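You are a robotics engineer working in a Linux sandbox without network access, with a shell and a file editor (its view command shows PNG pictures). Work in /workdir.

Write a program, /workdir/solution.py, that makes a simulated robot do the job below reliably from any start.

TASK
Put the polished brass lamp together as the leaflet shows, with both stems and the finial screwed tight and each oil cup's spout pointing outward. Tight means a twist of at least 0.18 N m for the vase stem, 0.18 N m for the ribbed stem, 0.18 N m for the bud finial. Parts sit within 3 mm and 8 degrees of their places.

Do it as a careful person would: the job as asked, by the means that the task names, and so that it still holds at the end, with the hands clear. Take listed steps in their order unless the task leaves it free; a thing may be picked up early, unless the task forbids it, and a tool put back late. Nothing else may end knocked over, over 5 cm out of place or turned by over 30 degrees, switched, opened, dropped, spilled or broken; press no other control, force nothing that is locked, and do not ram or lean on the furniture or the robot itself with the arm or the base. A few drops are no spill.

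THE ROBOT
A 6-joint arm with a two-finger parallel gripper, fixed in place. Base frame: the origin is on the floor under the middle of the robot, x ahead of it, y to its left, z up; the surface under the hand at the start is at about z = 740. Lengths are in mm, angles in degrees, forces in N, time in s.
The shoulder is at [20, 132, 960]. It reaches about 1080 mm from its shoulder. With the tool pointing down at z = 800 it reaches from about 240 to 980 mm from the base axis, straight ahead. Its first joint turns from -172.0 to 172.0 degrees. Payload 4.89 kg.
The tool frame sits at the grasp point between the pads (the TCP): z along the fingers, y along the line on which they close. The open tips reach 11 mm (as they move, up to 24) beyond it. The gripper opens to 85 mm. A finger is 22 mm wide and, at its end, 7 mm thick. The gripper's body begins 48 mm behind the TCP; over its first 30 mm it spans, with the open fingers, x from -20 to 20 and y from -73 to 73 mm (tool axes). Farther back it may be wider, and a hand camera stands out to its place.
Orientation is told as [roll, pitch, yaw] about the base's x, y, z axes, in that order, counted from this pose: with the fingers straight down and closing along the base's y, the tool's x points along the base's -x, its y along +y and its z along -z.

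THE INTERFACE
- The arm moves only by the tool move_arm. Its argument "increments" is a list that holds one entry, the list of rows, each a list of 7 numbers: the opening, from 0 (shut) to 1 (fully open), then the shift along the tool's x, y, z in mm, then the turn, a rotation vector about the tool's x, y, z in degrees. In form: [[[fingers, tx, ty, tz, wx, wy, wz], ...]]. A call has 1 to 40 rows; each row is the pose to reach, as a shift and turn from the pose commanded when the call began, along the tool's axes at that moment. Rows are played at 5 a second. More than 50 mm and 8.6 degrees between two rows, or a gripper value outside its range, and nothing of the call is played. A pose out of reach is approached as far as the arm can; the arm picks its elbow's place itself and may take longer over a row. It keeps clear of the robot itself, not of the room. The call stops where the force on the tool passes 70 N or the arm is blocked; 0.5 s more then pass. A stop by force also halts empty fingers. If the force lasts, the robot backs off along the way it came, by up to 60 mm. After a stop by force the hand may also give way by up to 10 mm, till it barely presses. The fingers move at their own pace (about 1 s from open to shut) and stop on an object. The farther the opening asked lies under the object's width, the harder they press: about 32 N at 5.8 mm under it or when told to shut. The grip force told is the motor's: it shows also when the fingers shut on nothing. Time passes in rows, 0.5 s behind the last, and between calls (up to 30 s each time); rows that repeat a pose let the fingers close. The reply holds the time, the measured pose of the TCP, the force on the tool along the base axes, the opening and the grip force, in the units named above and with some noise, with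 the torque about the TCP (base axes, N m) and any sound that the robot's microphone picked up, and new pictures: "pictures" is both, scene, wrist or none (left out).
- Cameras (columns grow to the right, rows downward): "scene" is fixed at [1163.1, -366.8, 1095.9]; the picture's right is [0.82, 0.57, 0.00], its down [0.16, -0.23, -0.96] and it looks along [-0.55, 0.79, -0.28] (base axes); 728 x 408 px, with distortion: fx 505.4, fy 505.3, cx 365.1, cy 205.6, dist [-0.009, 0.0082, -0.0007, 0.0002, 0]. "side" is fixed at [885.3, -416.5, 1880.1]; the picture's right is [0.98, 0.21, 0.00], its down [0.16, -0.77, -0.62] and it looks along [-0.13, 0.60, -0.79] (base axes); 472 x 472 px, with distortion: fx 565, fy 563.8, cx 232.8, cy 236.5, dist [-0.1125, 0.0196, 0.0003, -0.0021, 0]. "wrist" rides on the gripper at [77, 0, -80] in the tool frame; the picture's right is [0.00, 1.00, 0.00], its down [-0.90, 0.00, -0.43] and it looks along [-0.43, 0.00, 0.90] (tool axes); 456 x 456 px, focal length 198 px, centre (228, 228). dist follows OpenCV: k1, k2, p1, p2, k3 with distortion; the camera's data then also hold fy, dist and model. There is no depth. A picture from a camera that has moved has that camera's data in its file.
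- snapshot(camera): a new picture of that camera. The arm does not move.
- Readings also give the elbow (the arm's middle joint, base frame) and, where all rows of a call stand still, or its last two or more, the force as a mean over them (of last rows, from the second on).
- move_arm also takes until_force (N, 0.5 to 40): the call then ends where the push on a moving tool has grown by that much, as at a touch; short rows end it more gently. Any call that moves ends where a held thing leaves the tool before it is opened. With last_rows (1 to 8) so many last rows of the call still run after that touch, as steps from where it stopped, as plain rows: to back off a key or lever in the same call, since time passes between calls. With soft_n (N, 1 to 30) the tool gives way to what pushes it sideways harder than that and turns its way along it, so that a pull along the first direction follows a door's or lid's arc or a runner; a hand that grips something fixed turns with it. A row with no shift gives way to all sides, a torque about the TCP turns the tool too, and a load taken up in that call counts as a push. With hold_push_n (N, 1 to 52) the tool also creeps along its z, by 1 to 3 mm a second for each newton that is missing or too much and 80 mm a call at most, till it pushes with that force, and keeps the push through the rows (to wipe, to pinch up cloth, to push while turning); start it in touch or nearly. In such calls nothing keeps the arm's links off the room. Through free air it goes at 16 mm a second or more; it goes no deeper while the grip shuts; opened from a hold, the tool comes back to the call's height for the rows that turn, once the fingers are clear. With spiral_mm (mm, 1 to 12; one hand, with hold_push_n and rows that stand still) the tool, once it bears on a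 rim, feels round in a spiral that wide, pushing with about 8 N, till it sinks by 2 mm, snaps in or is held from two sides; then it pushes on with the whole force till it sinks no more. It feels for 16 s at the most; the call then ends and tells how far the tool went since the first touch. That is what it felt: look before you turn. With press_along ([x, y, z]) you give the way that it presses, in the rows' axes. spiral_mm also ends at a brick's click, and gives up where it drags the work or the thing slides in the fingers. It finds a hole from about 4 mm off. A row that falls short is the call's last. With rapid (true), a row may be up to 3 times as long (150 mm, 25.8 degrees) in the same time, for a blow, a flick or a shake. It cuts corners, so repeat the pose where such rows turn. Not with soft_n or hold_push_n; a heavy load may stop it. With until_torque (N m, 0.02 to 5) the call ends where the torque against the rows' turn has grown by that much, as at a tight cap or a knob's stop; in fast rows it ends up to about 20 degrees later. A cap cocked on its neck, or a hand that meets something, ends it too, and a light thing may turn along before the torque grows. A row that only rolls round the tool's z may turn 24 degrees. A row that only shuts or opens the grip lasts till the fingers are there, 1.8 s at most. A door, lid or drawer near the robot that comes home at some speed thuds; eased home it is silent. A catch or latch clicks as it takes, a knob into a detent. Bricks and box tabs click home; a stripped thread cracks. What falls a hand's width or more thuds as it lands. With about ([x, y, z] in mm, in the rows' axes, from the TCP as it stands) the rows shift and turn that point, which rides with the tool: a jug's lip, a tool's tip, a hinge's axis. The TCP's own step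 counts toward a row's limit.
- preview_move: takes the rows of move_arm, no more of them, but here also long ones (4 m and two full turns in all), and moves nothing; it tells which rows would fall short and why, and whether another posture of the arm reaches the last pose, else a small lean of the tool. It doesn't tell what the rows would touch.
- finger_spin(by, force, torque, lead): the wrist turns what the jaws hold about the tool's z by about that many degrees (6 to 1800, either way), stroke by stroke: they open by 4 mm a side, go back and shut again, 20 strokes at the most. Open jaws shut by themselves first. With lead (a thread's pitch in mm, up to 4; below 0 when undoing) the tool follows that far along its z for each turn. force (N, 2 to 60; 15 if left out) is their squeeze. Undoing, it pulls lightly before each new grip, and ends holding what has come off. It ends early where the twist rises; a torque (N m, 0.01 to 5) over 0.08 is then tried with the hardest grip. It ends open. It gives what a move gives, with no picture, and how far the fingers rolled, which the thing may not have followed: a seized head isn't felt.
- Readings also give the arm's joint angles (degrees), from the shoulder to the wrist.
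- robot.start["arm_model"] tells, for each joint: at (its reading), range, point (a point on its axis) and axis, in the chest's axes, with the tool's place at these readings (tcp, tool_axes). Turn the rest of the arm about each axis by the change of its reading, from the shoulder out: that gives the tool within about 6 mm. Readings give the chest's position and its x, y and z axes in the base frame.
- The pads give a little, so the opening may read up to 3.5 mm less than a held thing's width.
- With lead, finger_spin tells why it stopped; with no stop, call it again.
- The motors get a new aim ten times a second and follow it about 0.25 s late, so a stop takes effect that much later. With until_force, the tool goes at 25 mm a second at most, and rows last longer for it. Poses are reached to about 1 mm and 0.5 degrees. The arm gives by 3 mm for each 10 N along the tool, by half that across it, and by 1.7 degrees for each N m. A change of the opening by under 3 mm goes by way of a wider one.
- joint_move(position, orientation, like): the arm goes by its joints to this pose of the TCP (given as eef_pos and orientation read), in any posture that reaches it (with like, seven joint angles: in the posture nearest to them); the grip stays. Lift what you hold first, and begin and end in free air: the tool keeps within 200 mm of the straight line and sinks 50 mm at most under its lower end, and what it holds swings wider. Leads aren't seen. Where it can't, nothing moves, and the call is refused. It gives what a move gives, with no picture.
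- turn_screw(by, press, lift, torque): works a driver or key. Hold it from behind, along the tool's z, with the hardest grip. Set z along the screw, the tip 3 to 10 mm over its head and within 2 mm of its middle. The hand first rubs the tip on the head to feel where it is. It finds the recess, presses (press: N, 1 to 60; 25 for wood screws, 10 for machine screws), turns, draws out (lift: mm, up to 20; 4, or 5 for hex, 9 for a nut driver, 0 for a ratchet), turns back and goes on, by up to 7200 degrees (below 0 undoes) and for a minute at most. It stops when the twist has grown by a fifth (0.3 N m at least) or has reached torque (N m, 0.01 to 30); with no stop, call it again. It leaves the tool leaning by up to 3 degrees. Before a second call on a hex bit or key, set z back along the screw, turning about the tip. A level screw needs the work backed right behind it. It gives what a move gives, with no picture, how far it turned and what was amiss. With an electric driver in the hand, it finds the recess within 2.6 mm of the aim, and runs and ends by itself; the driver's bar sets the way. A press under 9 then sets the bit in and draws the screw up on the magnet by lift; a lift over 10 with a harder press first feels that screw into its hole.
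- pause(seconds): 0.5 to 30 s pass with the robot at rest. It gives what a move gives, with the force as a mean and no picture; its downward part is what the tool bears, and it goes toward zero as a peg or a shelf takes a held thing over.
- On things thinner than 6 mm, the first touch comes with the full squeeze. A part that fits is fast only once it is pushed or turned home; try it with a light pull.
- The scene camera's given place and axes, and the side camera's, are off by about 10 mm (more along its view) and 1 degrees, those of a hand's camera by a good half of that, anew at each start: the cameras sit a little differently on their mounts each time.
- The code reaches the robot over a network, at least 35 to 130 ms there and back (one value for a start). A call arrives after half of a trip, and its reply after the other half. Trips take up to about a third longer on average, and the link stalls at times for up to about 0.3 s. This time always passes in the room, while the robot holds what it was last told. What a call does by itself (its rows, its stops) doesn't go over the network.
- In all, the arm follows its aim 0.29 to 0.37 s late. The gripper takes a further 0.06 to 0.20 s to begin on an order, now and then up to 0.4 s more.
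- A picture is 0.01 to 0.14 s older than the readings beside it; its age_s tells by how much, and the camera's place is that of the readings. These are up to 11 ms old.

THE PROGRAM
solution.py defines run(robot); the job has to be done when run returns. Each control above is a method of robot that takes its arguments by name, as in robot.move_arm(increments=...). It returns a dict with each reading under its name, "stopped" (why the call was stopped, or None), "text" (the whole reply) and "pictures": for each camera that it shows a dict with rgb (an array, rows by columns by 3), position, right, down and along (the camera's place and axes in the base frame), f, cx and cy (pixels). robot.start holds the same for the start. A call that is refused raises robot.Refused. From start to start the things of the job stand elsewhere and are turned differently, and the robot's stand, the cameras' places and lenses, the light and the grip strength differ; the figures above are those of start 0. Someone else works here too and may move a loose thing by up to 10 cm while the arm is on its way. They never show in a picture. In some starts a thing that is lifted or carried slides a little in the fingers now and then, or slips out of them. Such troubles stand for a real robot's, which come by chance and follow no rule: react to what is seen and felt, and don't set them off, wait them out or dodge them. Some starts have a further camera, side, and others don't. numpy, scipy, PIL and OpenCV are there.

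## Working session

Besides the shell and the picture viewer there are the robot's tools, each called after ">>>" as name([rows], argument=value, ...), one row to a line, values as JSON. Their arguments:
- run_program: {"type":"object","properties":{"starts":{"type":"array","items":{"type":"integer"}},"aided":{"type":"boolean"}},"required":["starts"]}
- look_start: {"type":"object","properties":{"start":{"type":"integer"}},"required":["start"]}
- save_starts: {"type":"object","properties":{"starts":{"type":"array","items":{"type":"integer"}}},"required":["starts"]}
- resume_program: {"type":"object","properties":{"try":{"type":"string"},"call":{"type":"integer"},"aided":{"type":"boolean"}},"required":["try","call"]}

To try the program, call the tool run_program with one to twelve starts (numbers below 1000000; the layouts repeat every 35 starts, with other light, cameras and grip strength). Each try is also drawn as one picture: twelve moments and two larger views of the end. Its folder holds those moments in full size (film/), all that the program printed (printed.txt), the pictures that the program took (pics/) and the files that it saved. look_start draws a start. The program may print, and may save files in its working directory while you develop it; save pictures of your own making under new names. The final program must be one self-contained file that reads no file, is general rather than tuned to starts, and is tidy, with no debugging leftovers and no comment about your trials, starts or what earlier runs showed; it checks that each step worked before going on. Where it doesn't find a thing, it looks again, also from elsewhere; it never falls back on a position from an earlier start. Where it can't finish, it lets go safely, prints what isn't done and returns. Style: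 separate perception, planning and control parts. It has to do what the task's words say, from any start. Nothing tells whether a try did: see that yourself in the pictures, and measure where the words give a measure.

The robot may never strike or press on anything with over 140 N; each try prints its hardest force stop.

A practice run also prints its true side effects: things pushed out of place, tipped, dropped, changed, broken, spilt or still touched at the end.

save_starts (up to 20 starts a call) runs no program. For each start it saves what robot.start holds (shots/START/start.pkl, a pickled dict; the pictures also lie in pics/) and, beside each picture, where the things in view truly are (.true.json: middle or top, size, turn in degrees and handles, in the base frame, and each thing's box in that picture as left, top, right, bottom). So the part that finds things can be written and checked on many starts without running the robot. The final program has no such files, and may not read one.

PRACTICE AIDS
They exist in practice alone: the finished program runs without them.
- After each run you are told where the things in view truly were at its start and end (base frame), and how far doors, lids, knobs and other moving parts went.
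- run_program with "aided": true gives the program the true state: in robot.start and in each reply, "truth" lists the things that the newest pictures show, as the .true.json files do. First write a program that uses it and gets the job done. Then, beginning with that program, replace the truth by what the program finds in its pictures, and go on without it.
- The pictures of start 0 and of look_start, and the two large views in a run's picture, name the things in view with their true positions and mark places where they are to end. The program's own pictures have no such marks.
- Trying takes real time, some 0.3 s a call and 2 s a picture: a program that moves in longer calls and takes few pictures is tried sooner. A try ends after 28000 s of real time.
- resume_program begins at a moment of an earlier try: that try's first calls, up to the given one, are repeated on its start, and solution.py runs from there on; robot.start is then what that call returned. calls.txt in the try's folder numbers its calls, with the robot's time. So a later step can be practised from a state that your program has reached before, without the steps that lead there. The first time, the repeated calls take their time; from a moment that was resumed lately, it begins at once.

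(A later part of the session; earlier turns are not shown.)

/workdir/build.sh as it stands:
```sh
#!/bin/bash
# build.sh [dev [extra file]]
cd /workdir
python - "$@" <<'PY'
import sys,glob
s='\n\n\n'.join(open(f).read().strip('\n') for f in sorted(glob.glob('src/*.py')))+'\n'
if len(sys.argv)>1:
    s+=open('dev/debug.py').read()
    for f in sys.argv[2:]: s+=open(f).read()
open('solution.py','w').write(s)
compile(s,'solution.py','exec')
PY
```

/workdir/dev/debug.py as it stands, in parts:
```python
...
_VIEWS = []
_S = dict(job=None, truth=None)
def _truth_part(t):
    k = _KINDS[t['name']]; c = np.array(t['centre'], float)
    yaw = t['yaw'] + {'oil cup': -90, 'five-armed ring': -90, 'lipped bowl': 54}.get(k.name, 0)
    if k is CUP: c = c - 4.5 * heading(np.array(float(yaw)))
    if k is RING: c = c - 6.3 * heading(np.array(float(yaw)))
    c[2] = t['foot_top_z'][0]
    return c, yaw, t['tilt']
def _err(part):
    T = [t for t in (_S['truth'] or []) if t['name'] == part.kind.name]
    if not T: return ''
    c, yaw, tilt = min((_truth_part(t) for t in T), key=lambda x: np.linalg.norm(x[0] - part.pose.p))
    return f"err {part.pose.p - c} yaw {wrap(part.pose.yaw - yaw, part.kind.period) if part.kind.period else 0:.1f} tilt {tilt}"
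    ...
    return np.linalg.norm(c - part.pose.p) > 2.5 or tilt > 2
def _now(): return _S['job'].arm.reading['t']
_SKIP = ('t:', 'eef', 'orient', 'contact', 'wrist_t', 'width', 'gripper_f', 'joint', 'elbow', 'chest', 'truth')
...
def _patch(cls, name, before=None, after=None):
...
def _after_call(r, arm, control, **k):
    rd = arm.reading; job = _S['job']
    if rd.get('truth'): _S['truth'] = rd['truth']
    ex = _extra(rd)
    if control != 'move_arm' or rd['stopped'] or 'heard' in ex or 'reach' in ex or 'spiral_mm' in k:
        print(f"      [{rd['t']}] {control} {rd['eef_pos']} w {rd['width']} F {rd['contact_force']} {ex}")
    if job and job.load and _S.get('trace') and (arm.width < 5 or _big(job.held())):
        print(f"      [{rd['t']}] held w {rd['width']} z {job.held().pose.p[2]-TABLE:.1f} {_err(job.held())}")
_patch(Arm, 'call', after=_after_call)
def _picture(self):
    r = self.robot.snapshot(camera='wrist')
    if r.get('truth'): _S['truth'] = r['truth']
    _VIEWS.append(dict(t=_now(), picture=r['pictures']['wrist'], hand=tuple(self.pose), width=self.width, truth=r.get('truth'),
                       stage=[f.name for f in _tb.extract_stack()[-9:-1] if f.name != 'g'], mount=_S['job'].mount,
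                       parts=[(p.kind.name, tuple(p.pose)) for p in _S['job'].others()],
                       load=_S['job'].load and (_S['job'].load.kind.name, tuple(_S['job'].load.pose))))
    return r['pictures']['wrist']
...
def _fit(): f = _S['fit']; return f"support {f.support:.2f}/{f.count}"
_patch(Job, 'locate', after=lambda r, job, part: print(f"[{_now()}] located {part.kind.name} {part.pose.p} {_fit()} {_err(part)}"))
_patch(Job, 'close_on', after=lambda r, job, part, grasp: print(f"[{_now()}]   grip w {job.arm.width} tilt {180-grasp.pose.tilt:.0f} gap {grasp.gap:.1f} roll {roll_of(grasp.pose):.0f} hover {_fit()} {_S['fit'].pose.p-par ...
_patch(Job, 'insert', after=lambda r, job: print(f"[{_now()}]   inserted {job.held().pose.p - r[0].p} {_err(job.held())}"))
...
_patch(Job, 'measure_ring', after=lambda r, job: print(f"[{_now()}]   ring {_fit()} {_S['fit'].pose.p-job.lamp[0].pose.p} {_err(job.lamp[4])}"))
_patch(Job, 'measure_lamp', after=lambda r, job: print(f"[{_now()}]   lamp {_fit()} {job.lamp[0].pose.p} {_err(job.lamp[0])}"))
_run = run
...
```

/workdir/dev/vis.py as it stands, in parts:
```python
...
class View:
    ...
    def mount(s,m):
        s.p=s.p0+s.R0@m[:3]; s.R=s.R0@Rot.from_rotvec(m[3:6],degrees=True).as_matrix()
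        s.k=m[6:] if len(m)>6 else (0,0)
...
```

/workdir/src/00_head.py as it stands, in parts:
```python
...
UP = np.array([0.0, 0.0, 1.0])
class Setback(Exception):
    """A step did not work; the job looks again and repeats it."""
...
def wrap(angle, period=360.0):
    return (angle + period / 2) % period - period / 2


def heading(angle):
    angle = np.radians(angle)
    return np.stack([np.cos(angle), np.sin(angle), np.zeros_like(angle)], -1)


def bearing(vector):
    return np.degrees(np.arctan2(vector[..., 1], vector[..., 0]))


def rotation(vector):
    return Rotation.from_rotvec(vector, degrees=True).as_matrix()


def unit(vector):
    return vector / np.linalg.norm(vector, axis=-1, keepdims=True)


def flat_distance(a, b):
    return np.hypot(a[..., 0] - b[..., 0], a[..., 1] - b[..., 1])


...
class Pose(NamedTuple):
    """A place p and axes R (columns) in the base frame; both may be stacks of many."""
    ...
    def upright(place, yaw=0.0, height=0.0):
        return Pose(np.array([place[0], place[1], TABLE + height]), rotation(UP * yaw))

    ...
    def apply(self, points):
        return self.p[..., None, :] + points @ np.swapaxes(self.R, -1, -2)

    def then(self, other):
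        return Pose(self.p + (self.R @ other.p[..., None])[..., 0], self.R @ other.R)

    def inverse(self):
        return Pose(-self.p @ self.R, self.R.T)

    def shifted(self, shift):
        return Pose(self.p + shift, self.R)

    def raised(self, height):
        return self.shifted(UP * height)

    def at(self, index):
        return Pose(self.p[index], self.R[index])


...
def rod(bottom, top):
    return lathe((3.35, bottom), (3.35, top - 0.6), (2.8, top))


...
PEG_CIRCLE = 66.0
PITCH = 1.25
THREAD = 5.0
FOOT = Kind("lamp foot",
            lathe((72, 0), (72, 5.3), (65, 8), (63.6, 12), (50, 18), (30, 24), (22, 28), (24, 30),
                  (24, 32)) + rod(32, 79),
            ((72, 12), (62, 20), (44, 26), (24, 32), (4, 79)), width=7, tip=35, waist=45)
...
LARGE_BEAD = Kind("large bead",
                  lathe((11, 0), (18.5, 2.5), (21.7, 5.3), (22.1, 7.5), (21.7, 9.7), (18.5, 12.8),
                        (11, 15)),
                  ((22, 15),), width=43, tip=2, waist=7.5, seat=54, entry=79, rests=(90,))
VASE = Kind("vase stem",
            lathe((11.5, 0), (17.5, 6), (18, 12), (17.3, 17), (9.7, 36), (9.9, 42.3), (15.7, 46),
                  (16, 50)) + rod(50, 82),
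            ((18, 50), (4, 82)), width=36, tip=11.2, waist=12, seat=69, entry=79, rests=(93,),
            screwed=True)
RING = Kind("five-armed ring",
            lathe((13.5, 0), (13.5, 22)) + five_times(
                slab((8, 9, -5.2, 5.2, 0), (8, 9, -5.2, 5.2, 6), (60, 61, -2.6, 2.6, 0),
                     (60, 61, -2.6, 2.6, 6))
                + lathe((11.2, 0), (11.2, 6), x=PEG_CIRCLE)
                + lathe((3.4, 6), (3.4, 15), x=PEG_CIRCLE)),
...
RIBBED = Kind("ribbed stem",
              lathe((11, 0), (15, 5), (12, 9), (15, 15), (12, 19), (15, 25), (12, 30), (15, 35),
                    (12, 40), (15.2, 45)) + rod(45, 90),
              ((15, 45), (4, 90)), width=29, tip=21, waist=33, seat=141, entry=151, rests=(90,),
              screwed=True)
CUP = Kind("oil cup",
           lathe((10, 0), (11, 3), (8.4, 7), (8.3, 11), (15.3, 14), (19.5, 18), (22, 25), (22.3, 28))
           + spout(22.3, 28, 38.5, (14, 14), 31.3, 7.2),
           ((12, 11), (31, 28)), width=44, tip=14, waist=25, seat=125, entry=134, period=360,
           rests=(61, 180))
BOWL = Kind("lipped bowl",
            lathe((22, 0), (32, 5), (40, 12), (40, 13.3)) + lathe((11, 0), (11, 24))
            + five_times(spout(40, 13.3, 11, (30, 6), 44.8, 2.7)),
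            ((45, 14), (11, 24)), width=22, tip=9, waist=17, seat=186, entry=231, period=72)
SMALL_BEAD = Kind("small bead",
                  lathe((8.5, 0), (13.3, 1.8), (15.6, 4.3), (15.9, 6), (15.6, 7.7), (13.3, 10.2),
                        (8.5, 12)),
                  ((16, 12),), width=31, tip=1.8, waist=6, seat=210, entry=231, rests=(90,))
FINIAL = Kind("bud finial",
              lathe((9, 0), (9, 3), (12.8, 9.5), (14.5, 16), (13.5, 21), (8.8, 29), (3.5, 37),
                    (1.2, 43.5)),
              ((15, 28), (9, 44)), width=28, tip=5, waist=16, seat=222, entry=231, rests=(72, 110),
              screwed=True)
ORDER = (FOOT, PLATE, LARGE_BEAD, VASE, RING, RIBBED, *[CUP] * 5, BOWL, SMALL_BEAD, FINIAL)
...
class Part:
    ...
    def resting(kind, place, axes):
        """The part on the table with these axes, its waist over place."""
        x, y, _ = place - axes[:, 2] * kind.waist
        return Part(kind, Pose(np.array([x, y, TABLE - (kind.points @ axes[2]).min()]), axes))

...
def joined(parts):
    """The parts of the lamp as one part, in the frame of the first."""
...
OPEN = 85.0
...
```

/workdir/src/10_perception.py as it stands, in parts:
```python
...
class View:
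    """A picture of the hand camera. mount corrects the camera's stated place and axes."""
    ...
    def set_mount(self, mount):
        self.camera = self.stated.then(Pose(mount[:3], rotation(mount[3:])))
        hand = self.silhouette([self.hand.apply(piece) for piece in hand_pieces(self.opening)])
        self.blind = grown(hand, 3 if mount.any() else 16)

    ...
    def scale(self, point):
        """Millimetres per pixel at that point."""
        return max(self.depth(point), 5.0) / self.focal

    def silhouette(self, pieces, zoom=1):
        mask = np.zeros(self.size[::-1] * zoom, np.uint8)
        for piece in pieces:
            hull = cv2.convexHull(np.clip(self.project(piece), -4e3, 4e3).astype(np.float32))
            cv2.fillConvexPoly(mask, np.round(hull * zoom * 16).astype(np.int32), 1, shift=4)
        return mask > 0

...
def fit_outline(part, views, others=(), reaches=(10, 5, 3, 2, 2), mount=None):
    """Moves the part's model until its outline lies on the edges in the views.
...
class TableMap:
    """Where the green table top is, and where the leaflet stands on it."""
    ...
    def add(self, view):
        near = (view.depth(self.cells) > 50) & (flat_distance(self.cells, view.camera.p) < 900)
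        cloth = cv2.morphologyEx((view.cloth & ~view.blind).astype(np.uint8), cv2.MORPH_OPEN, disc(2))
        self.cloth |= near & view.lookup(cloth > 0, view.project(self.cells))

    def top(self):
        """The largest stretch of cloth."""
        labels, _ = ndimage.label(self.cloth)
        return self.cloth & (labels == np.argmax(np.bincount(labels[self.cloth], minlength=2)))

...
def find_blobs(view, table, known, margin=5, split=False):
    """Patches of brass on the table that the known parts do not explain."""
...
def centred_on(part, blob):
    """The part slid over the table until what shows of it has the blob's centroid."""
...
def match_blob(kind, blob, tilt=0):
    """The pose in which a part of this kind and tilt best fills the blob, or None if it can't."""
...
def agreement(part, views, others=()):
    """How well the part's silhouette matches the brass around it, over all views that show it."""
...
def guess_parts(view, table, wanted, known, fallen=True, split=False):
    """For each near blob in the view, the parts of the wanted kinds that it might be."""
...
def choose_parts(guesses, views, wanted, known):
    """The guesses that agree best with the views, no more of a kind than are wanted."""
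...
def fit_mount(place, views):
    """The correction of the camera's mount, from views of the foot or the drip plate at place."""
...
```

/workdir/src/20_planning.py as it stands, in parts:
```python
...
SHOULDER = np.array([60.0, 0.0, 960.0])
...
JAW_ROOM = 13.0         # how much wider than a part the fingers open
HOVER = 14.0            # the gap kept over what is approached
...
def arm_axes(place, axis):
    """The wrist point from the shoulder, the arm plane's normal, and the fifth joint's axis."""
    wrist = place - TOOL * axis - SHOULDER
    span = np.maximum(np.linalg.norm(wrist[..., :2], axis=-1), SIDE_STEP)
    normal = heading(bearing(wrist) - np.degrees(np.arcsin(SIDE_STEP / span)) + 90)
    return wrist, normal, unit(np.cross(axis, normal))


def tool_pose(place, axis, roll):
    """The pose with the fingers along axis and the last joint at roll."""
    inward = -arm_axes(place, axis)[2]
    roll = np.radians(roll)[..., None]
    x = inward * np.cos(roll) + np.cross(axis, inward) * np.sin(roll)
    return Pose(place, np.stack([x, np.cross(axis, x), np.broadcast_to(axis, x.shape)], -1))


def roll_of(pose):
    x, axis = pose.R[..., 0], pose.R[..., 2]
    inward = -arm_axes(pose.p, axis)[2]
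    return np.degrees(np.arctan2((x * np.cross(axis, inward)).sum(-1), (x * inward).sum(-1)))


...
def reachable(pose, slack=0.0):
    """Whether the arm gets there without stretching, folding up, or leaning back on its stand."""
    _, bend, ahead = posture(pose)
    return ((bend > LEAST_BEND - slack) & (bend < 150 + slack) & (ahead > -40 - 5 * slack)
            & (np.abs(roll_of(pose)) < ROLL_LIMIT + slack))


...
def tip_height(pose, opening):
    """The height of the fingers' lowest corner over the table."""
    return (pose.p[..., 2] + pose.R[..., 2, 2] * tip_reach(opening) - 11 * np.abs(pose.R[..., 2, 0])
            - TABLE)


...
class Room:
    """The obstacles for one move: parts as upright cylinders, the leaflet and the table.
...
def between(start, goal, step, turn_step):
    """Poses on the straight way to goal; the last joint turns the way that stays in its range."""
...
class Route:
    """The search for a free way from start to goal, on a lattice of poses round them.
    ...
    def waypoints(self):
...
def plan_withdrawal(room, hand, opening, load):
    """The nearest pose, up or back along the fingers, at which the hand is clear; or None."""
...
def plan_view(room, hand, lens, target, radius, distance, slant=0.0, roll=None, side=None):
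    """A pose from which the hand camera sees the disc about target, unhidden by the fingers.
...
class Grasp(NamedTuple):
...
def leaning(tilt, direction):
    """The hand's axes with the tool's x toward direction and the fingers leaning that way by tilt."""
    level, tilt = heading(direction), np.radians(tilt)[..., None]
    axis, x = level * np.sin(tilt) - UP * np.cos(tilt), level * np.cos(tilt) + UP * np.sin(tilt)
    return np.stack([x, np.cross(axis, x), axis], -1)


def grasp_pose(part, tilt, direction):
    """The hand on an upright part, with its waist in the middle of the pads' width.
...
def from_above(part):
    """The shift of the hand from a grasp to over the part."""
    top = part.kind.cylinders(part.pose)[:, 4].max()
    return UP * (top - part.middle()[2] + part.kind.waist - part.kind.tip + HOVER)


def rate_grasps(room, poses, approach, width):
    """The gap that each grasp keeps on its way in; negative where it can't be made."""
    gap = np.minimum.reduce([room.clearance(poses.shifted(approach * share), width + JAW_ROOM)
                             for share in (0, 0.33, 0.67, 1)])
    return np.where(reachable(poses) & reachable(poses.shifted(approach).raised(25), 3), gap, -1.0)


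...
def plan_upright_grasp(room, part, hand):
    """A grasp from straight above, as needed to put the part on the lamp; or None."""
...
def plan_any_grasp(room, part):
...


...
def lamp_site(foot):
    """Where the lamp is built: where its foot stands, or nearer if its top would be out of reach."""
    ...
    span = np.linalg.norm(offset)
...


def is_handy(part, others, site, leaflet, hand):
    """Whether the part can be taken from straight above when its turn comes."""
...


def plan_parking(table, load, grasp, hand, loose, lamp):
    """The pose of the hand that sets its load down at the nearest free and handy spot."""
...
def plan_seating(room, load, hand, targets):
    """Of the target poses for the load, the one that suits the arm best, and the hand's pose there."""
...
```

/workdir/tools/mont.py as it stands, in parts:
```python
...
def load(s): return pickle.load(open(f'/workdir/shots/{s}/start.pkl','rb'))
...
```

View /workdir/tmp/a.png

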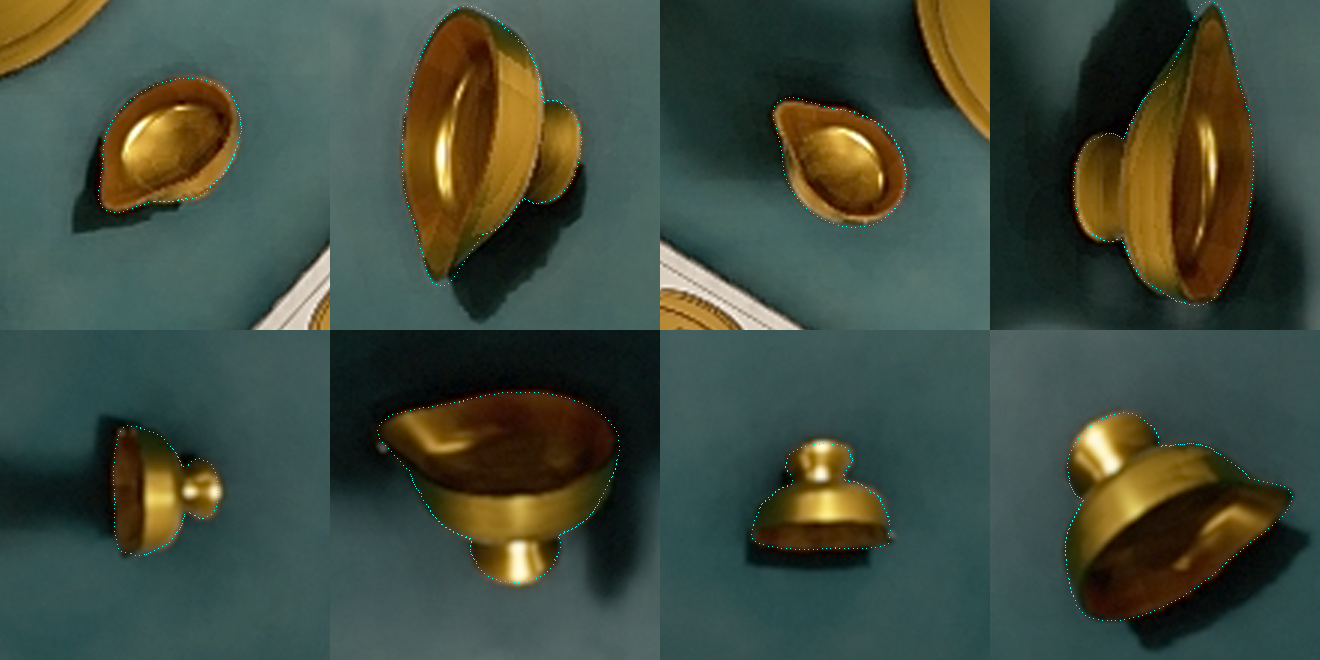

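```bash
cd /workdir && cat > src/30_control.py <<'EOF'
# ======================================================================================
# Control
# ======================================================================================

FINGERS_DOWN = np.diag([-1.0, 1.0, -1.0])


class Arm:
    """The robot's controls, in poses of the base frame."""

    def __init__(self, robot):
        self.robot = robot
        self.reading = robot.start
        self.aperture = min(self.width, OPEN)
        self.holding = 0.0      # the width of what is being carried

    @property
    def pose(self):
        turn = Rotation.from_euler("xyz", self.reading["orientation"], degrees=True).as_matrix()
        return Pose(np.array(self.reading["eef_pos"], float), turn @ FINGERS_DOWN)

    @property
    def width(self):
        return self.reading["width"]

    @property
    def stopped(self):
        return self.reading["stopped"] or ""

    def call(self, control, **arguments):
        try:
            self.reading = getattr(self.robot, control)(**arguments)
        except self.robot.Refused as refusal:
            raise Setback(f"the robot refused a call: {refusal}") from refusal
        if self.holding and (self.width < self.holding / 2 or "left the tool" in self.stopped):
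            self.holding = 0.0
            raise Setback("the part has slipped out of the fingers")

    def play(self, rows, **options):
        rows = [[self.aperture / OPEN, *map(float, row)] for row in rows]
        self.call("move_arm", increments=[rows], **options)

    def follow(self, poses, **options):
        """Plays the poses, one to a row. Returns False if the robot stopped on the way."""
        for first in range(0, len(poses), 40):
            back = self.pose.inverse()
            steps = [back.then(pose) for pose in poses[first:first + 40]]
            self.play([np.r_[step.p, Rotation.from_matrix(step.R).as_rotvec(degrees=True)]
                       for step in steps], **options)
            if self.stopped:
                return False
        return True

    def move(self, *waypoints, step=40.0):
        """Goes through the waypoints, and halts at each so that no corner is cut."""
        poses, start = [], self.pose
        for goal in waypoints:
            leg = between(start, goal, step, 7.0)
            poses += [leg.at(k) for k in range(len(leg.p))] + [goal] * 2
            start = goal
        if not self.follow(poses):
            raise Setback(self.stopped)
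        if np.linalg.norm(self.pose.p - start.p) > 8:
            raise Setback("the arm fell short of its aim")

    def feel(self, goal, force, step):
        """Goes straight to goal. Returns True if it touched something first."""
        leg = between(self.pose, goal, step, 2.0)
        return not self.follow([leg.at(k) for k in range(len(leg.p))], until_force=force)

    def trim(self, goal, tolerance, tries=6):
        """Repeats a small correction until the hand is close to goal."""
        for _ in range(tries):
            error = self.pose.p - goal.p
            if max(np.hypot(*error[:2]), abs(error[2])) < tolerance:
                return
            self.move(goal)

    def grip(self, aperture):
        """Sets the fingers; 0 squeezes."""
        self.aperture, self.holding = min(aperture, OPEN), 0.0
        self.play(np.zeros((3, 6)))

    def let_go(self):
        self.grip(self.width + JAW_ROOM)

    def press_down(self, depth, **options):
        """Creeps along the fingers, by about that depth, until the load bears."""
        self.play(np.zeros((int(depth / 3) + 7, 6)), hold_push_n=6.0, **options)

    def spin(self, angle, torque):
        """Turns what is between the fingers along its thread.

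        Returns the angle rolled, and the twist at which it stopped (0 if it did not stop).
        """
        self.holding = 0.0
        self.call("finger_spin", by=angle, force=20, torque=torque, lead=PITCH * np.sign(angle))
        self.aperture = self.width
        figure = re.search(r"([\d.]+) N m", self.stopped)
        twist = torque if "torque asked for" in self.stopped else float(figure[1]) if figure else 0.0
        return abs(self.reading.get("fingers rolled", 0.0)), twist

    def roll(self, angle):
        count = int(abs(angle) / 3) + 2
        self.play([[0, 0, 0, 0, 0, angle * min(k / count, 1)] for k in range(1, count + 3)])

    def picture(self):
        return self.robot.snapshot(camera="wrist")["pictures"]["wrist"]
EOF
cat > src/40_job.py <<'EOF'
# ======================================================================================
# The job
# ======================================================================================

SPIN_TORQUE = 0.5   # read while the wrist turns; the twist that stays is about 0.6 of it
LEAST_TWIST = 0.3
THREAD_TURN = 360.0 * THREAD / PITCH
MOST_SLIDE = 13.0   # how far a part can slide in the fingers and still be held
MOST_SETBACKS = 14  # in a row, without a part added to the lamp


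class Lookout:
    """Keeps track of where the parts are, and moves the hand among them."""

    def __init__(self, robot):
        self.arm = Arm(robot)
        self.mount = np.zeros(6)
        self.lens = self.look()
        self.table = TableMap()
        self.loose = []     # parts on the table
        self.lamp = []      # parts in their places, from the foot up
        self.load = None    # the part in the hand, with its pose in the tool frame
        self.surveyed = False
        self.setbacks = 0

    @property
    def remaining(self):
        return list(ORDER[len(self.lamp):])

    def others(self, part=None):
        return [other for other in self.loose + self.lamp if other is not part]

    def room(self, without=None):
        return Room(self.others(without), self.table.leaflet, 0.0 if self.surveyed else RIBBED.height)

    def travel(self, goal):
        route = Route(self.room(), self.arm.pose, goal, max(self.arm.width, self.arm.aperture), self.load)
        self.arm.move(*route.waypoints(), step=30.0 if self.load else 45.0)

    def withdraw(self):
        """Takes the hand, and its load with it, out of a tight place."""
        pose = plan_withdrawal(self.room(), self.arm.pose, self.arm.width, self.load)
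        if pose is not None:
            self.arm.move(pose, step=14.0)

    def look(self):
        return View(self.arm.picture(), self.arm.pose, self.arm.width, self.mount)

    def look_from(self, pose):
        self.travel(pose)
        if self.arm.aperture < OPEN:
            self.arm.grip(OPEN)
        return self.look()

    def look_at(self, target, radius, distance, **wishes):
        return self.look_from(plan_view(self.room(), self.arm.pose, self.lens, target, radius, distance, **wishes))

    def sweep(self, roll):
        """Pictures from high up, along the table as far as it goes."""
        views, first = [], bearing(self.arm.pose.p - SHOULDER)
        for angles in (first + np.arange(0, 141, 20), first - np.arange(20, 141, 20)):
            for angle in angles[np.abs(angles) < 150]:
                ahead = self.table.cells[self.table.top()] - SHOULDER
                ahead = ahead[np.abs(wrap(bearing(ahead) - angle)) < 11]
                if views and np.sum(np.hypot(*ahead[:, :2].T) < 1100) < 200:
                    break
                views.append(self.look_from(tool_pose(SHOULDER + heading(angle) * 700 + UP * 150, -UP,
                                                      np.array(roll))))
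                self.table.add(views[-1])
        return views

    def calibrate(self, overview):
        """Fits the hand camera's mount to pictures of the foot or the drip plate."""
        discs = [part for view in overview for blob in find_blobs(view, self.table, [])
                 for part in [match_blob(FOOT, blob)]
                 if blob.whole and part is not None and agreement(part, [view]) > 0.7]
        if not discs:
            raise Setback("neither the foot nor the drip plate was seen")
        place = min(discs, key=lambda part: abs(flat_distance(part.pose.p, SHOULDER) - 600)).pose.p
        outward = bearing(place - SHOULDER)
        views = [self.look_at(place, FOOT.radius, distance, slant=slant, roll=roll, side=outward + 180 - roll)
                 for roll, distance, slant in ((120, 225, 20), (60, 320, 0), (0, 225, 20), (0, 215, 0),
                                               (-120, 225, 20))]
        self.mount = fit_mount(place, views).mount
        for view in [self.lens, *overview, *views]:
            view.set_mount(self.mount)
        return views

    def move_lamp(self, pose):
        """Notes that the foot has this pose now, and that all on it has gone along."""
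        change = pose.then(self.lamp[0].pose.inverse())
        for part in self.lamp:
            part.pose = change.then(part.pose)

    def follow_lamp(self, view):
        """Finds the lamp in the view, in case it has been pushed or moved."""
        lamp = joined(self.lamp)
        fit = fit_outline(lamp, [view], self.loose)
        if fit.support < 0.6:
            fits = [fit_outline(centred_on(lamp, blob), [view], self.loose, reaches=(20, 12, 6, 3, 2, 2))
                    for blob in find_blobs(view, self.table, self.loose)
                    if flat_distance(blob.place, lamp.pose.p) < 250]
            fit = max([fit, *fits], key=lambda fit: fit.support)
        if fit.support > 0.6 and (flat_distance(fit.pose.p, lamp.pose.p) > 3 * max(view.scale(lamp.pose.p), 1)
                                  or abs(wrap(fit.pose.yaw - lamp.pose.yaw)) > 4):
            self.move_lamp(fit.pose)
        return fit.support > 0.6

    def measure_lamp(self):
        lamp = joined(self.lamp)
        if not self.follow_lamp(self.look_at(lamp.pose.p + UP * 40, lamp.kind.radius + 6,
                                             170 + 0.6 * lamp.kind.height)):
            raise Setback("the lamp was not seen in its place")

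    def search(self, views, wanted, attempt):
        """Looks closely at all brass in the views that no known part explains."""
        slant, side = ((25, None), (5, None), (35, 90), (35, 270))[attempt]
        known, guesses = self.others(), []
        hints = [blob.place for view in views for blob in find_blobs(view, self.table, known)
                 if view.scale(blob.place) < 2.8]
        while hints:
            place = min(hints, key=lambda hint: flat_distance(hint, self.arm.pose.p))
            views.append(self.look_at(place, 45, 225, slant=slant, side=side and side + bearing(place - SHOULDER)))
            guesses += guess_parts(views[-1], self.table, wanted, known, fallen=bool(self.setbacks or attempt),
                                   split=attempt > 0)
            sure = [part for part in guesses if agreement(part, views, known) > 0.72]
            hints = [hint for hint in hints if flat_distance(hint, place) > 30
                     and all(flat_distance(hint, part.middle()) > part.kind.radius + 18 for part in sure)]
        return choose_parts(guesses, views, wanted, known)

    def missing(self):
        kinds = self.remaining
        for part in self.loose:
            kinds.remove(part.kind)
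        return kinds

    def survey(self):
        """Finds the lamp and every part that is not yet in it."""
        views = self.sweep((90, -90, 45, -45)[self.setbacks % 4])
        if self.table.leaflet is None:
            self.table.finish()
        if not self.mount.any():
            views += self.calibrate(views)
        if self.lamp:
            middle = self.lamp[0].middle()
            self.follow_lamp(min(views, key=lambda view: flat_distance(view.camera.p, middle)))
        self.loose = [part for part in self.loose
                      if self.setbacks % 5 < 4 and agreement(part, views, self.others(part)) > 0.65]
        for attempt in range(4):
            if self.missing():
                self.loose += self.search(views, self.missing(), attempt)
        if self.missing():
            raise Setback("not found: " + ", ".join(kind.name for kind in self.missing()))
        self.surveyed = True

    def locate(self, part):
        """Measures a loose part's pose from close by, and makes sure of the room around it."""
        kind, others = part.kind, self.others(part)
        distance = 105 + 1.1 * kind.radius + 0.3 * kind.height
        for attempt in range(3):
            views = [self.look_at(part.middle(), max(kind.radius, 0.6 * kind.height * part.tipped) + 6, distance)]
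            guesses = [part, *guess_parts(views[0], self.table, [kind], others, split=attempt > 0)]
            found = choose_parts(guesses, views, [kind], others)
            if found and (found[0].tipped or views[0].slant(found[0].middle()) > 18 or attempt):
                side = bearing(views[0].camera.p - found[0].middle()) + 90
                views.append(self.look_at(found[0].middle(), kind.radius + 12, distance, slant=35, side=side))
                guesses += guess_parts(views[1], self.table, [kind], others, split=attempt > 0)
                found = choose_parts(guesses, views, [kind], others)
            if not found:
                continue
            fit = fit_outline(found[0], views, others)
            before, part.pose = part.middle(), fit.pose
            if self.setbacks < 3 and any(flat_distance(blob.place, part.pose.p) < 150
                                         for blob in find_blobs(views[0], self.table, self.others(), 10)):
                raise Setback(f"something has been moved near the {kind.name}")
            if flat_distance(before, part.middle()) < 25 and fit.support > 0.6:
                return
        if part in self.loose:
            self.loose.remove(part)
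        raise Setback(f"the {kind.name} is not where it was")


class Handler(Lookout):
    """Takes parts up from the table and sets them down."""

    def __init__(self, robot):
        super().__init__(robot)
        self.grasp = None

    def reach_round(self, part, grasp, check=True):
        """Brings the open fingers to both sides of the part."""
        arm, name = self.arm, part.kind.name
        arm.grip(grasp.width + JAW_ROOM)
        self.travel(grasp.pose.shifted(grasp.approach))
        if check:
            fit = fit_outline(part, [self.look()], self.others(part), reaches=(6, 3, 2))
            if fit.support < 0.4 or flat_distance(Part(part.kind, fit.pose).middle(), part.middle()) > 3.5:
                raise Setback(f"the {name} is not under the hand")
        if arm.feel(grasp.pose, 4.0, 4.0) and np.linalg.norm(arm.pose.p - grasp.pose.p) > 3:
            raise Setback(f"the hand met something on its way to the {name}")
        arm.trim(grasp.pose, 0.6)

    def squeeze(self, part, grasp):
        self.arm.grip(0.0)
        leeway = 8.0 if part.tipped else 0.0
        if not -3.5 - leeway < self.arm.width - grasp.width < 2.5 + leeway:
            raise Setback(f"the fingers did not close properly on the {part.kind.name}")

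    def pick(self, part, grasp):
        self.reach_round(part, grasp)
        self.squeeze(part, grasp)
        held = self.arm.pose.inverse().then(part.pose)
        held.p[1] = grasp.pose.inverse().then(part.pose).p[1]
        self.load, self.grasp, self.arm.holding = Part(part.kind, held), grasp, self.arm.width
        self.loose.remove(part)
        self.arm.move(self.arm.pose.raised(12), step=6.0)

    def release(self):
        self.load = None
        self.arm.let_go()

    def set_down(self):
        """Puts the load on a free spot of the table that is well within reach."""
        kind = self.load.kind
        pose = plan_parking(self.table, self.load, self.grasp, self.arm.pose, self.loose, self.lamp)
        self.travel(pose.raised(HOVER + 6))
        self.arm.feel(pose.raised(-2 if tip_height(pose, self.grasp.width) > 3 else 0),
                      2.0 + 0.03 * kind.radius, 1.5)
        part = Part(kind, self.arm.pose.then(self.load.pose))
        self.loose.append(Part.resting(kind, part.middle(),
                                       part.pose.R if part.tipped else rotation(UP * part.pose.yaw)))
        self.release()
        self.withdraw()

    def bring_in(self, part):
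        """Moves a part toward where it stands upright and can be taken from straight above."""
        self.locate(part)
        for candidate in sorted(self.loose, key=lambda other: flat_distance(other.middle(), part.middle())):
            if flat_distance(candidate.middle(), part.middle()) > 170:
                break
            if plan_any_grasp(self.room(candidate), candidate) is not None:
                if candidate is not part:
                    self.locate(candidate)
                grasp = plan_any_grasp(self.room(candidate), candidate)
                if grasp is not None:
                    self.pick(candidate, grasp)
                    return self.set_down()
        raise Setback(f"the {part.kind.name} cannot be reached")

    def draw_in_foot(self):
        """Slides the foot nearer by its rod, so that the top of the lamp will be in reach."""
        foot = self.lamp[0]
        self.locate(foot)
        shift = lamp_site(foot) - foot.pose.p
        grasp = plain_grasp(foot, bearing(shift) + 90)
        self.reach_round(foot, grasp)
        self.squeeze(foot, grasp)
        self.arm.move(Pose(self.arm.pose.p + shift, grasp.pose.R), step=3.0)
        foot.pose = foot.pose.shifted(shift)
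        self.arm.grip(30.0)
        self.withdraw()
        self.locate(foot)


class Job(Handler):
    """Builds the lamp."""

    def __init__(self, robot):
        super().__init__(robot)
        self.unfinished = None  # the part last put on, until it has been tightened and checked
        self.turned = 0.0       # how far it has been screwed

    def places(self, kind):
        """The poses in the lamp that a part of this kind may take."""
        site = self.lamp[0].pose.p
        ring = next((part.pose for part in self.lamp if part.kind is RING), None)
        if kind is CUP:
            pegs = [Pose.upright(ring.p + heading(yaw) * PEG_CIRCLE, yaw, CUP.seat)
                    for yaw in ring.yaw + np.arange(0.0, 360.0, 72.0)]
            pegs = [peg for peg in pegs if all(flat_distance(peg.p, part.pose.p) > 20 for part in self.lamp)]
            return sorted(pegs, key=lambda peg: -flat_distance(peg.p, SHOULDER))
        first = {RING: bearing(arm_axes(site, -UP)[2]) + 180, BOWL: ring and ring.yaw + 4}.get(kind, 0.0)
        return [Pose.upright(site, first + yaw, kind.seat) for yaw in np.arange(0.0, 360.0, kind.period or 10.0)]

    def insert(self):
        """Lowers the load onto its rod or peg until it bears. Returns its place, and its slide.

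        A part that has slid in the fingers bears early, so the depth alone may not tell whether
        it is on the rod. The hand then feels round, until it sinks or is held from two sides.
        """
        arm, kind = self.arm, self.load.kind
        place, pose = plan_seating(self.room(), self.load, arm.pose, self.places(kind))
        above = kind.entry - kind.seat
        depth = above - (THREAD if kind.screwed else 0.0)
        self.travel(pose.raised(above + HOVER))
        if not arm.feel(pose.raised(above + 3), 3.0, 3.0):
            arm.trim(pose.raised(above + 3), 0.5)
        arm.press_down(depth + 3)
        if arm.pose.p[2] > pose.p[2] + above - 2.0:
            arm.press_down(depth, spiral_mm=4.0)
            if not arm.stopped:
                raise Setback(f"the hole of the {kind.name} was not found")
        proud = arm.pose.p[2] - (pose.p[2] + above - depth)
        if proud > 2.0:
            arm.press_down(proud)
            proud = arm.pose.p[2] - (pose.p[2] + above - depth)
        if not -2.5 < proud < MOST_SLIDE:
            raise Setback(f"the {kind.name} did not come to its seat")
        return place, proud

    def tighten(self, part):
        """Screws the part down until the twist rises at the end of its thread."""
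        arm, kind = self.arm, part.kind
        standing = Part(kind, part.pose.raised(THREAD * max(1 - self.turned / THREAD_TURN, 0)))
        grasp = plain_grasp(standing, arm.pose.yaw)
        if np.linalg.norm(arm.pose.p - grasp.pose.p) > 6:
            self.reach_round(standing, plan_upright_grasp(self.room(part), standing, arm.pose) or grasp, False)
        for _ in range(6):
            rolled, twist = arm.spin(1800, SPIN_TORQUE)
            self.turned += rolled
            if twist and self.turned < 0.75 * THREAD_TURN:
                arm.spin(-self.turned - 90, SPIN_TORQUE)
                self.turned = 0.0
            elif twist >= LEAST_TWIST:
                self.move_lamp(Pose.upright(arm.pose.p, self.lamp[0].pose.yaw))
                arm.grip(kind.width + JAW_ROOM)
                return self.withdraw()
            if not 0 < self.turned < 1.8 * THREAD_TURN:
                arm.grip(0.0)
                arm.press_down(THREAD)
        raise Setback(f"the {kind.name} did not come tight")

    def measure_ring(self):
        ring = next(part for part in self.lamp if part.kind is RING)
        view = self.look_at(ring.pose.p, RING.radius + 10, 215)
        fits = [fit_outline(Part(RING, Pose.upright(ring.pose.p, ring.pose.yaw + turn, RING.seat)), [view],
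                            self.others(ring), reaches=(14, 8, 5, 3, 2, 2)) for turn in (0, -18, 18, 36)]
        fit = max(fits, key=lambda fit: fit.support * fit.count)
        if fit.support < 0.5:
            raise Setback("the ring was not seen in its place")
        ring.pose = fit.pose

    def aim_spout(self, cup):
        """Looks at a cup on its peg, and turns it until its spout points outward."""
        outward = bearing(cup.pose.p - next(part for part in self.lamp if part.kind is RING).pose.p)
        for _ in range(4):
            view = self.look_at(cup.pose.p + UP * CUP.height, CUP.radius + 6, 150)
            fit = fit_outline(cup, [view], self.others(cup), reaches=(12, 8, 5, 3, 2, 2))
            if fit.support < 0.7 or flat_distance(fit.pose.p, cup.pose.p) > 3.5:
                break
            error = wrap(fit.pose.yaw - outward)
            if abs(error) < 3.0:
                return
            grasp = plain_grasp(cup, outward + error)
            self.reach_round(cup, grasp, False)
            self.squeeze(cup, grasp)
            self.arm.roll(error)
            self.arm.let_go()
            self.withdraw()
        raise Setback("the oil cup does not sit properly on its peg")

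    def add_to_lamp(self, part):
        kind = part.kind
        self.locate(part)
        grasp = plan_upright_grasp(self.room(part), part, self.arm.pose)
        if grasp is None:
            return
        self.pick(part, grasp)
        place, slide = self.insert()
        self.unfinished, self.turned = Part(kind, place), 0.0
        self.lamp.append(self.unfinished)
        if not kind.screwed:
            self.release()
            self.withdraw()
        elif slide > 1.5:
            self.release()
            self.arm.feel(self.arm.pose.raised(-slide), 3.0, 1.0)
        self.load = None

    def finish(self, part):
        """Tightens or turns the part that was last put on, and checks the lamp."""
        if part.kind.screwed and self.turned < np.inf:
            self.tighten(part)
            self.turned = np.inf
        if part.kind is CUP:
            self.aim_spout(part)
        else:
            self.measure_lamp()
        if part.kind in (RING, RIBBED):
            self.measure_ring()
        self.unfinished, self.setbacks = None, 0

    def next_step(self):
        if not self.surveyed:
            return self.survey()
        if self.unfinished:
            return self.finish(self.unfinished)
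        if not self.lamp:
            foot = next(part for part in self.loose if part.kind is FOOT)
            self.locate(foot)
            self.loose.remove(foot)
            return self.lamp.append(foot)
        site = lamp_site(self.lamp[0])
        awkward = [part for part in self.loose
                   if not is_handy(part, [other for other in self.loose if other is not part], site,
                                   self.table.leaflet, self.arm.pose)]
        if awkward:
            return self.bring_in(max(awkward, key=lambda part: getattr(
                plan_any_grasp(self.room(part), part), "gap", -1)))
        if len(self.lamp) == 1 and flat_distance(site, self.lamp[0].pose.p) > 1:
            return self.draw_in_foot()
        return self.add_to_lamp(min((part for part in self.loose if part.kind is self.remaining[0]),
                                    key=lambda part: abs(wrap(part.pose.yaw - bearing(SHOULDER - part.pose.p)))))

    def recover(self):
        """Frees the hand after a setback; the table is then looked over again."""
        if self.load and self.arm.width < 3:
            self.load = None
        if self.load:
            self.withdraw()
            self.set_down()
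        elif self.arm.aperture == 0.0 and self.arm.width >= 3:
            self.arm.let_go()
        self.withdraw()
        self.surveyed = False
        self.withdraw()

    def assemble(self):
        step = self.next_step
        while (self.remaining or self.unfinished) and self.setbacks < MOST_SETBACKS:
            try:
                step()
                step = self.next_step
            except Setback as setback:
                print(f"Looking again: {setback}")
                self.setbacks += 1
                step = self.recover


def run(robot):
    job = Job(robot)
    job.assemble()
    if job.remaining:
        print("Not done: " + ", ".join(kind.name for kind in job.remaining))
EOF
python - <<'EOF'
p='/workdir/src/20_planning.py'; s=open(p).read()
s=s.replace('''def rate_grasps(room, poses, approach, width):''','''def plain_grasp(part, direction):
    pose = grasp_pose(part, 0, direction)
    return Grasp(pose, from_above(part), part.kind.width, pose.R)


def rate_grasps(room, poses, approach, width):''')
open(p,'w').write(s)
p='/workdir/src/10_perception.py'; s=open(p).read()
s=s.replace('''    def silhouette(self, pieces, zoom=1):''','''    def slant(self, point):
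        """The angle from the vertical under which that point is seen."""
        return np.degrees(np.arccos(unit(self.camera.p - point)[2]))

    def silhouette(self, pieces, zoom=1):''')
open(p,'w').write(s)
p='/workdir/dev/debug.py'; s=open(p).read()
a=s.index("def _err(part):"); b=s.index("def _now()")
s=s[:a]+'''def _match(part):
    T = [t for t in (_S['truth'] or []) if t['name'] == part.kind.name]
    return min(T, key=lambda t: np.linalg.norm(np.array(t['centre']) - part.middle())) if T else None
def _err(part):
    t = _match(part)
    if not t: return ''
    if t['tilt'] > 15 or part.tipped:
        c = part.pose.apply(np.array([[4.5 * (part.kind is CUP), 0, part.kind.height / 2]]))[0]
        return f"err {c - t['centre']} tilt {part.pose.tilt:.0f} true {t['tilt']}"
    c, yaw, tilt = _truth_part(t)
    return f"err {part.pose.p - c}" + (f" yaw {wrap(part.pose.yaw - yaw, part.kind.period):.1f}" if part.kind.period else '') + (f" tilt {tilt}" if tilt else '')
def _big(part):
    t = _match(part)
    if not t: return False
    if t['tilt'] > 15 or part.tipped: return abs(part.pose.tilt - t['tilt']) > 5
    c, yaw, tilt = _truth_part(t)
    return np.linalg.norm(c - part.pose.p) > 2.5 or abs(tilt - part.pose.tilt) > 2.5
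def _held(job): return Part(job.load.kind, job.arm.pose.then(job.load.pose))
'''+s[b:]
s=s.replace("job.held()","_held(job)")
s=s.replace("_patch(Arm, 'call', after=_after_call)","""_call = Arm.call
def _logged_call(arm, control, **k):
    try: _call(arm, control, **k)
    finally: _after_call(None, arm, control, **k)
Arm.call = _logged_call
_move = Arm.move
def _logged_move(arm, *w, **k):
    try: _move(arm, *w, **k)
    except Setback as s:
        if 'short' in str(s): print('SHORT', arm.pose.p, [x.p for x in w], arm.reading['text'][:900])
        raise
Arm.move = _logged_move""")
s=s.replace("""    _VIEWS.append(dict(""","""    if hasattr(_S['job'], 'load'): _VIEWS.append(dict(""")
s=s.replace("_patch(Job, 'close_on', after=lambda r, job, part, grasp: print(f\"[{_now()}]   grip w {job.arm.width} tilt {180-grasp.pose.tilt:.0f} gap {grasp.gap:.1f} roll {roll_of(grasp.pose):.0f} hover {_fit()} {_S['fit'].pose.p-part.pose.p}\"))",
"def _lean(R): return np.degrees(np.arcsin(R[2, 0]))\n_patch(Job, 'squeeze', after=lambda r, job, part, grasp: print(f\"[{_now()}]   grip w {job.arm.width}/{grasp.width:.0f} F {job.arm.reading['gripper_force']} tilt {_lean(grasp.pose.R):.0f}>{_lean(grasp.setting):.0f} gap {grasp.gap:.1f} roll {roll_of(grasp.pose):.0f} hover {_fit()} {_S['fit'].pose.p-part.pose.p}\"))")
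s=s.replace("_patch(Job, 'measure_lamp', after=lambda r, job: print(f\"[{_now()}]   lamp {_fit()} {job.lamp[0].pose.p} {_err(job.lamp[0])}\"))",
"_patch(Job, 'follow_lamp', after=lambda r, job, v: print(f\"[{_now()}]   lamp {r} {_fit()} fit {_S['fit'].pose.p-job.lamp[0].pose.p} {wrap(_S['fit'].pose.yaw-job.lamp[0].pose.yaw):.1f} {_err(job.lamp[0])}\"))\n_patch(Job, 'aim_spout', after=lambda r, job, cup: print(f\"[{_now()}]   cup {_fit()} {_err(Part(CUP, _S['fit'].pose))} off {wrap(_S['fit'].pose.yaw - cup.pose.yaw):.1f}\"))")
open(p,'w').write(s)
EOF
cat > dev/x_trace.py <<'EOF'
def _dev_setup():
    global MOST_SETBACKS
    MOST_SETBACKS = 7
    _S['trace'] = True
EOF
cat > dev/x_tip.py <<'EOF'
def _settle(job, limit=12):
    step = job.recover
    for n in range(limit):
        try:
            step()
            if not job.surveyed: step = job.survey; continue
            T = [p for p in job.loose if p.tipped]
            if not T: return print('=== settled'); 
            step = lambda: job.bring_in(T[0])
        except Setback as s:
            print('Looking again:', s); job.setbacks += 1; step = job.recover
    print('=== NOT settled')
def _experiment(robot):
    job = Job(robot); arm = job.arm; _S['trace'] = True
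    job.survey(); job.next_step()
    for kind, tilt, h in _PLAN:
        job.setbacks = 1
        try:
            part = min((p for p in job.loose if p.kind is kind and plan_upright_grasp(job.room(p), p, arm.pose)), key=lambda p: flat_distance(p.pose.p, SHOULDER), default=None)
            if part is None: print('no', kind.name); continue
            print('=====', kind.name, tilt, h)
            job.locate(part); g = plan_upright_grasp(job.room(part), part, arm.pose); job.pick(part, g)
            p = arm.pose.raised(h + 20); R = leaning(np.array(float(tilt)), p.yaw)
            if not reachable(Pose(p.p, R)): R = leaning(np.array(-min(float(tilt), 45.)), p.yaw)
            job.travel(p); arm.move(Pose(p.p, R)); job.load = None; arm.grip(70.); arm.play(np.zeros((8, 6)))
        except Setback as s: print('setback', s)
        print('   lies', [(t['centre'], t['tilt']) for t in arm.reading['truth'] if t['name'] == kind.name and (t['tilt'] > 3 or kind is not CUP)])
        _settle(job)
        for p in job.loose:
            if p.kind is kind: print('   now', _err(p))
_PLAN = [(CUP, 50, 5), (VASE, 50, 5), (FINIAL, 50, 5), (RIBBED, 50, 5), (CUP, 80, 60), (SMALL_BEAD, 85, 25), (LARGE_BEAD, 85, 25), (FINIAL, 80, 50)]
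def _dev_setup():
    global _run
    _run = _experiment
EOF
./build.sh dev dev/x_tip.py
```

```text
(no output)
```

>>> run_program(starts=[3], aided=true)

```text
start 3: the program ran to its end; ended at 1024 s after 468 calls; force stops 0; side effects: none; picture: runs/018_start3/film.png
truly, at the start (base frame, mm): lamp foot middle [643.0, 512.0, 779.0], turned -143.0 degrees; drip plate middle [419.0, 540.0, 751.0], turned -46.0 degrees; large bead middle [333.0, 641.0, 747.0], turned 55.0 degrees; five-armed ring middle [549.0, 686.0, 751.0], turned -60.0 degrees; oil cup middle [460.0, 377.0, 754.0], turned -35.0 degrees; oil cup middle [591.0, 149.0, 754.0], turned 71.0 degrees; oil cup middle [809.0, 225.0, 754.0], turned -28.0 degrees; oil cup middle [610.0, 315.0, 754.0], turned 115.0 degrees; oil cup middle [724.0, 29.0, 754.0], turned 2.0 degrees; lipped bowl middle [901.0, 363.0, 752.0], turned 150.0 degrees; small bead middle [763.0, 167.0, 746.0], turned -170.0 degrees; vase stem middle [236.0, 663.0, 781.0], turned -13.0 degrees; ribbed stem middle [371.0, 802.0, 785.0], turned -130.0 degrees; bud finial middle [930.0, 141.0, 761.0], turned -29.0 degrees
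truly, at the end (base frame, mm): lamp foot middle [643.0, 512.0, 779.0], turned -143.0 degrees; drip plate middle [419.0, 540.0, 751.0], turned -46.0 degrees; large bead middle [333.0, 641.0, 747.0], turned 55.0 degrees; five-armed ring middle [549.0, 686.0, 751.0], turned -60.0 degrees; oil cup middle [460.0, 377.0, 754.0], turned -35.0 degrees; oil cup middle [543.0, 183.0, 754.0], turned 69.0 degrees; oil cup middle [809.0, 225.0, 754.0], turned -28.0 degrees; oil cup middle [581.0, 314.0, 754.0], turned 138.0 degrees; oil cup middle [724.0, 29.0, 754.0], turned 2.0 degrees; lipped bowl middle [901.0, 363.0, 752.0], turned 150.0 degrees; small bead middle [763.0, 167.0, 746.0], turned -170.0 degrees; vase stem middle [289.0, 716.0, 757.0], turned -54.0 degrees; ribbed stem middle [371.0, 802.0, 785.0], turned -130.0 degrees; bud finial middle [930.0, 141.0, 761.0], turned -29.0 degrees
ilt 0>0 gap 43.5 roll -163 hover support 0.94/174 [-0.51  0.32  0.  ]
      [899.3] move_arm [600.9, 299.4, 776.6] w 43.1 F [-0.5, -0.2, -0.2] stopped in row 16: the force on the tool changed by as much as was asked
[902.5]   set down [600.93 299.36 740.  ] err [ 0.15 -0.1   0.  ] yaw 0.3
[917.0] located oil cup [547.41 182.2  770.69] support 0.82/516 err [0.38 0.9  2.65] tilt 179 true 180
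[920.2] located oil cup [601.09 299.39 740.  ] support 1.00/160 err [ 0.32 -0.07  0.  ] yaw 0.3
[938.1]   grip w 42.6/44 F 36.5 tilt 0>0 gap 43.5 roll -164 hover support 0.97/174 [-0.39  0.43  0.  ]
      [945.5] move_arm [599.2, 300.2, 776.4] w 42.6 F [-0.5, 0.2, -0.1] stopped in row 16: the force on the tool changed by as much as was asked
[949.0]   set down [599.79 300.39 740.  ] err [ 1.02 -0.07  0.  ] yaw 0.3
[959.4] located oil cup [548.94 182.28 770.98] support 0.81/496 err [1.26 0.97 3.14] tilt 178 true 180
[962.6] located oil cup [600.65 300.49 740.  ] support 1.00/157 err [1.88 0.03 0.  ] yaw -0.5
[975.5]   grip w 42.8/44 F 36.6 tilt 0>0 gap 43.5 roll -163 hover support 0.95/175 [-1.68  0.09  0.  ]
      [982.8] move_arm [600.9, 299.3, 777.1] w 42.8 F [0.4, 0.3, 0.0] stopped in row 15: the force on the tool changed by as much as was asked
[986.1]   set down [600.47 299.37 740.  ] err [ 1.7  -0.09  0.  ] yaw -0.3
[996.4] located oil cup [549.17 182.22 770.98] support 0.80/501 err [1.34 0.98 3.2 ] tilt 177 true 180
[999.6] located oil cup [600.52 299.93 740.  ] support 1.00/158 err [1.75 0.47 0.  ] yaw -0.6
[1012.5]   grip w 43.2/44 F 36.1 tilt 0>0 gap 43.5 roll -163 hover support 0.95/174 [-1.59 -0.04  0.  ]
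      [1014.2] held w 41.9 z 12.5 err [ 2.73  1.   15.5 ] yaw 2.4 tilt 6
      [1016.4] move_arm [600.1, 300.5, 795.4] w 6.5 F [-0.7, 0.1, 0.9] stopped in row 3: the held thing left the tool
      [1016.4] held w 6.5 z 19.6 err [  2.05 -14.74  24.6 ] yaw 6.4 tilt 13
Looking again: the part has slipped out of the fingers
      [1017.9] held w 2.8 z 20.0 err [ 18.03 -17.99  18.97] tilt 1 true 21
      [1019.1] move_arm [600.5, 300.5, 795.2] w 2.8 F [-0.2, 0.4, 0.5] stopped in row 3: the force on the tool changed by as much as was asked
      [1019.1] held w 2.8 z 19.4 err [ 18.37 -17.9   18.39] tilt 0 true 20
[1022.0]   set down [600.12 300.65 740.  ] err [ 22.14 -10.01   0.  ] yaw -28.6
=== NOT settled
   now err [ 0.38  0.19 -0.83] tilt 94 true 93
no bud finial
no ribbed stem
no oil cup
no small bead
no large bead
no bud finial
cpu 107 sim 1024.1 setbacks 1
```

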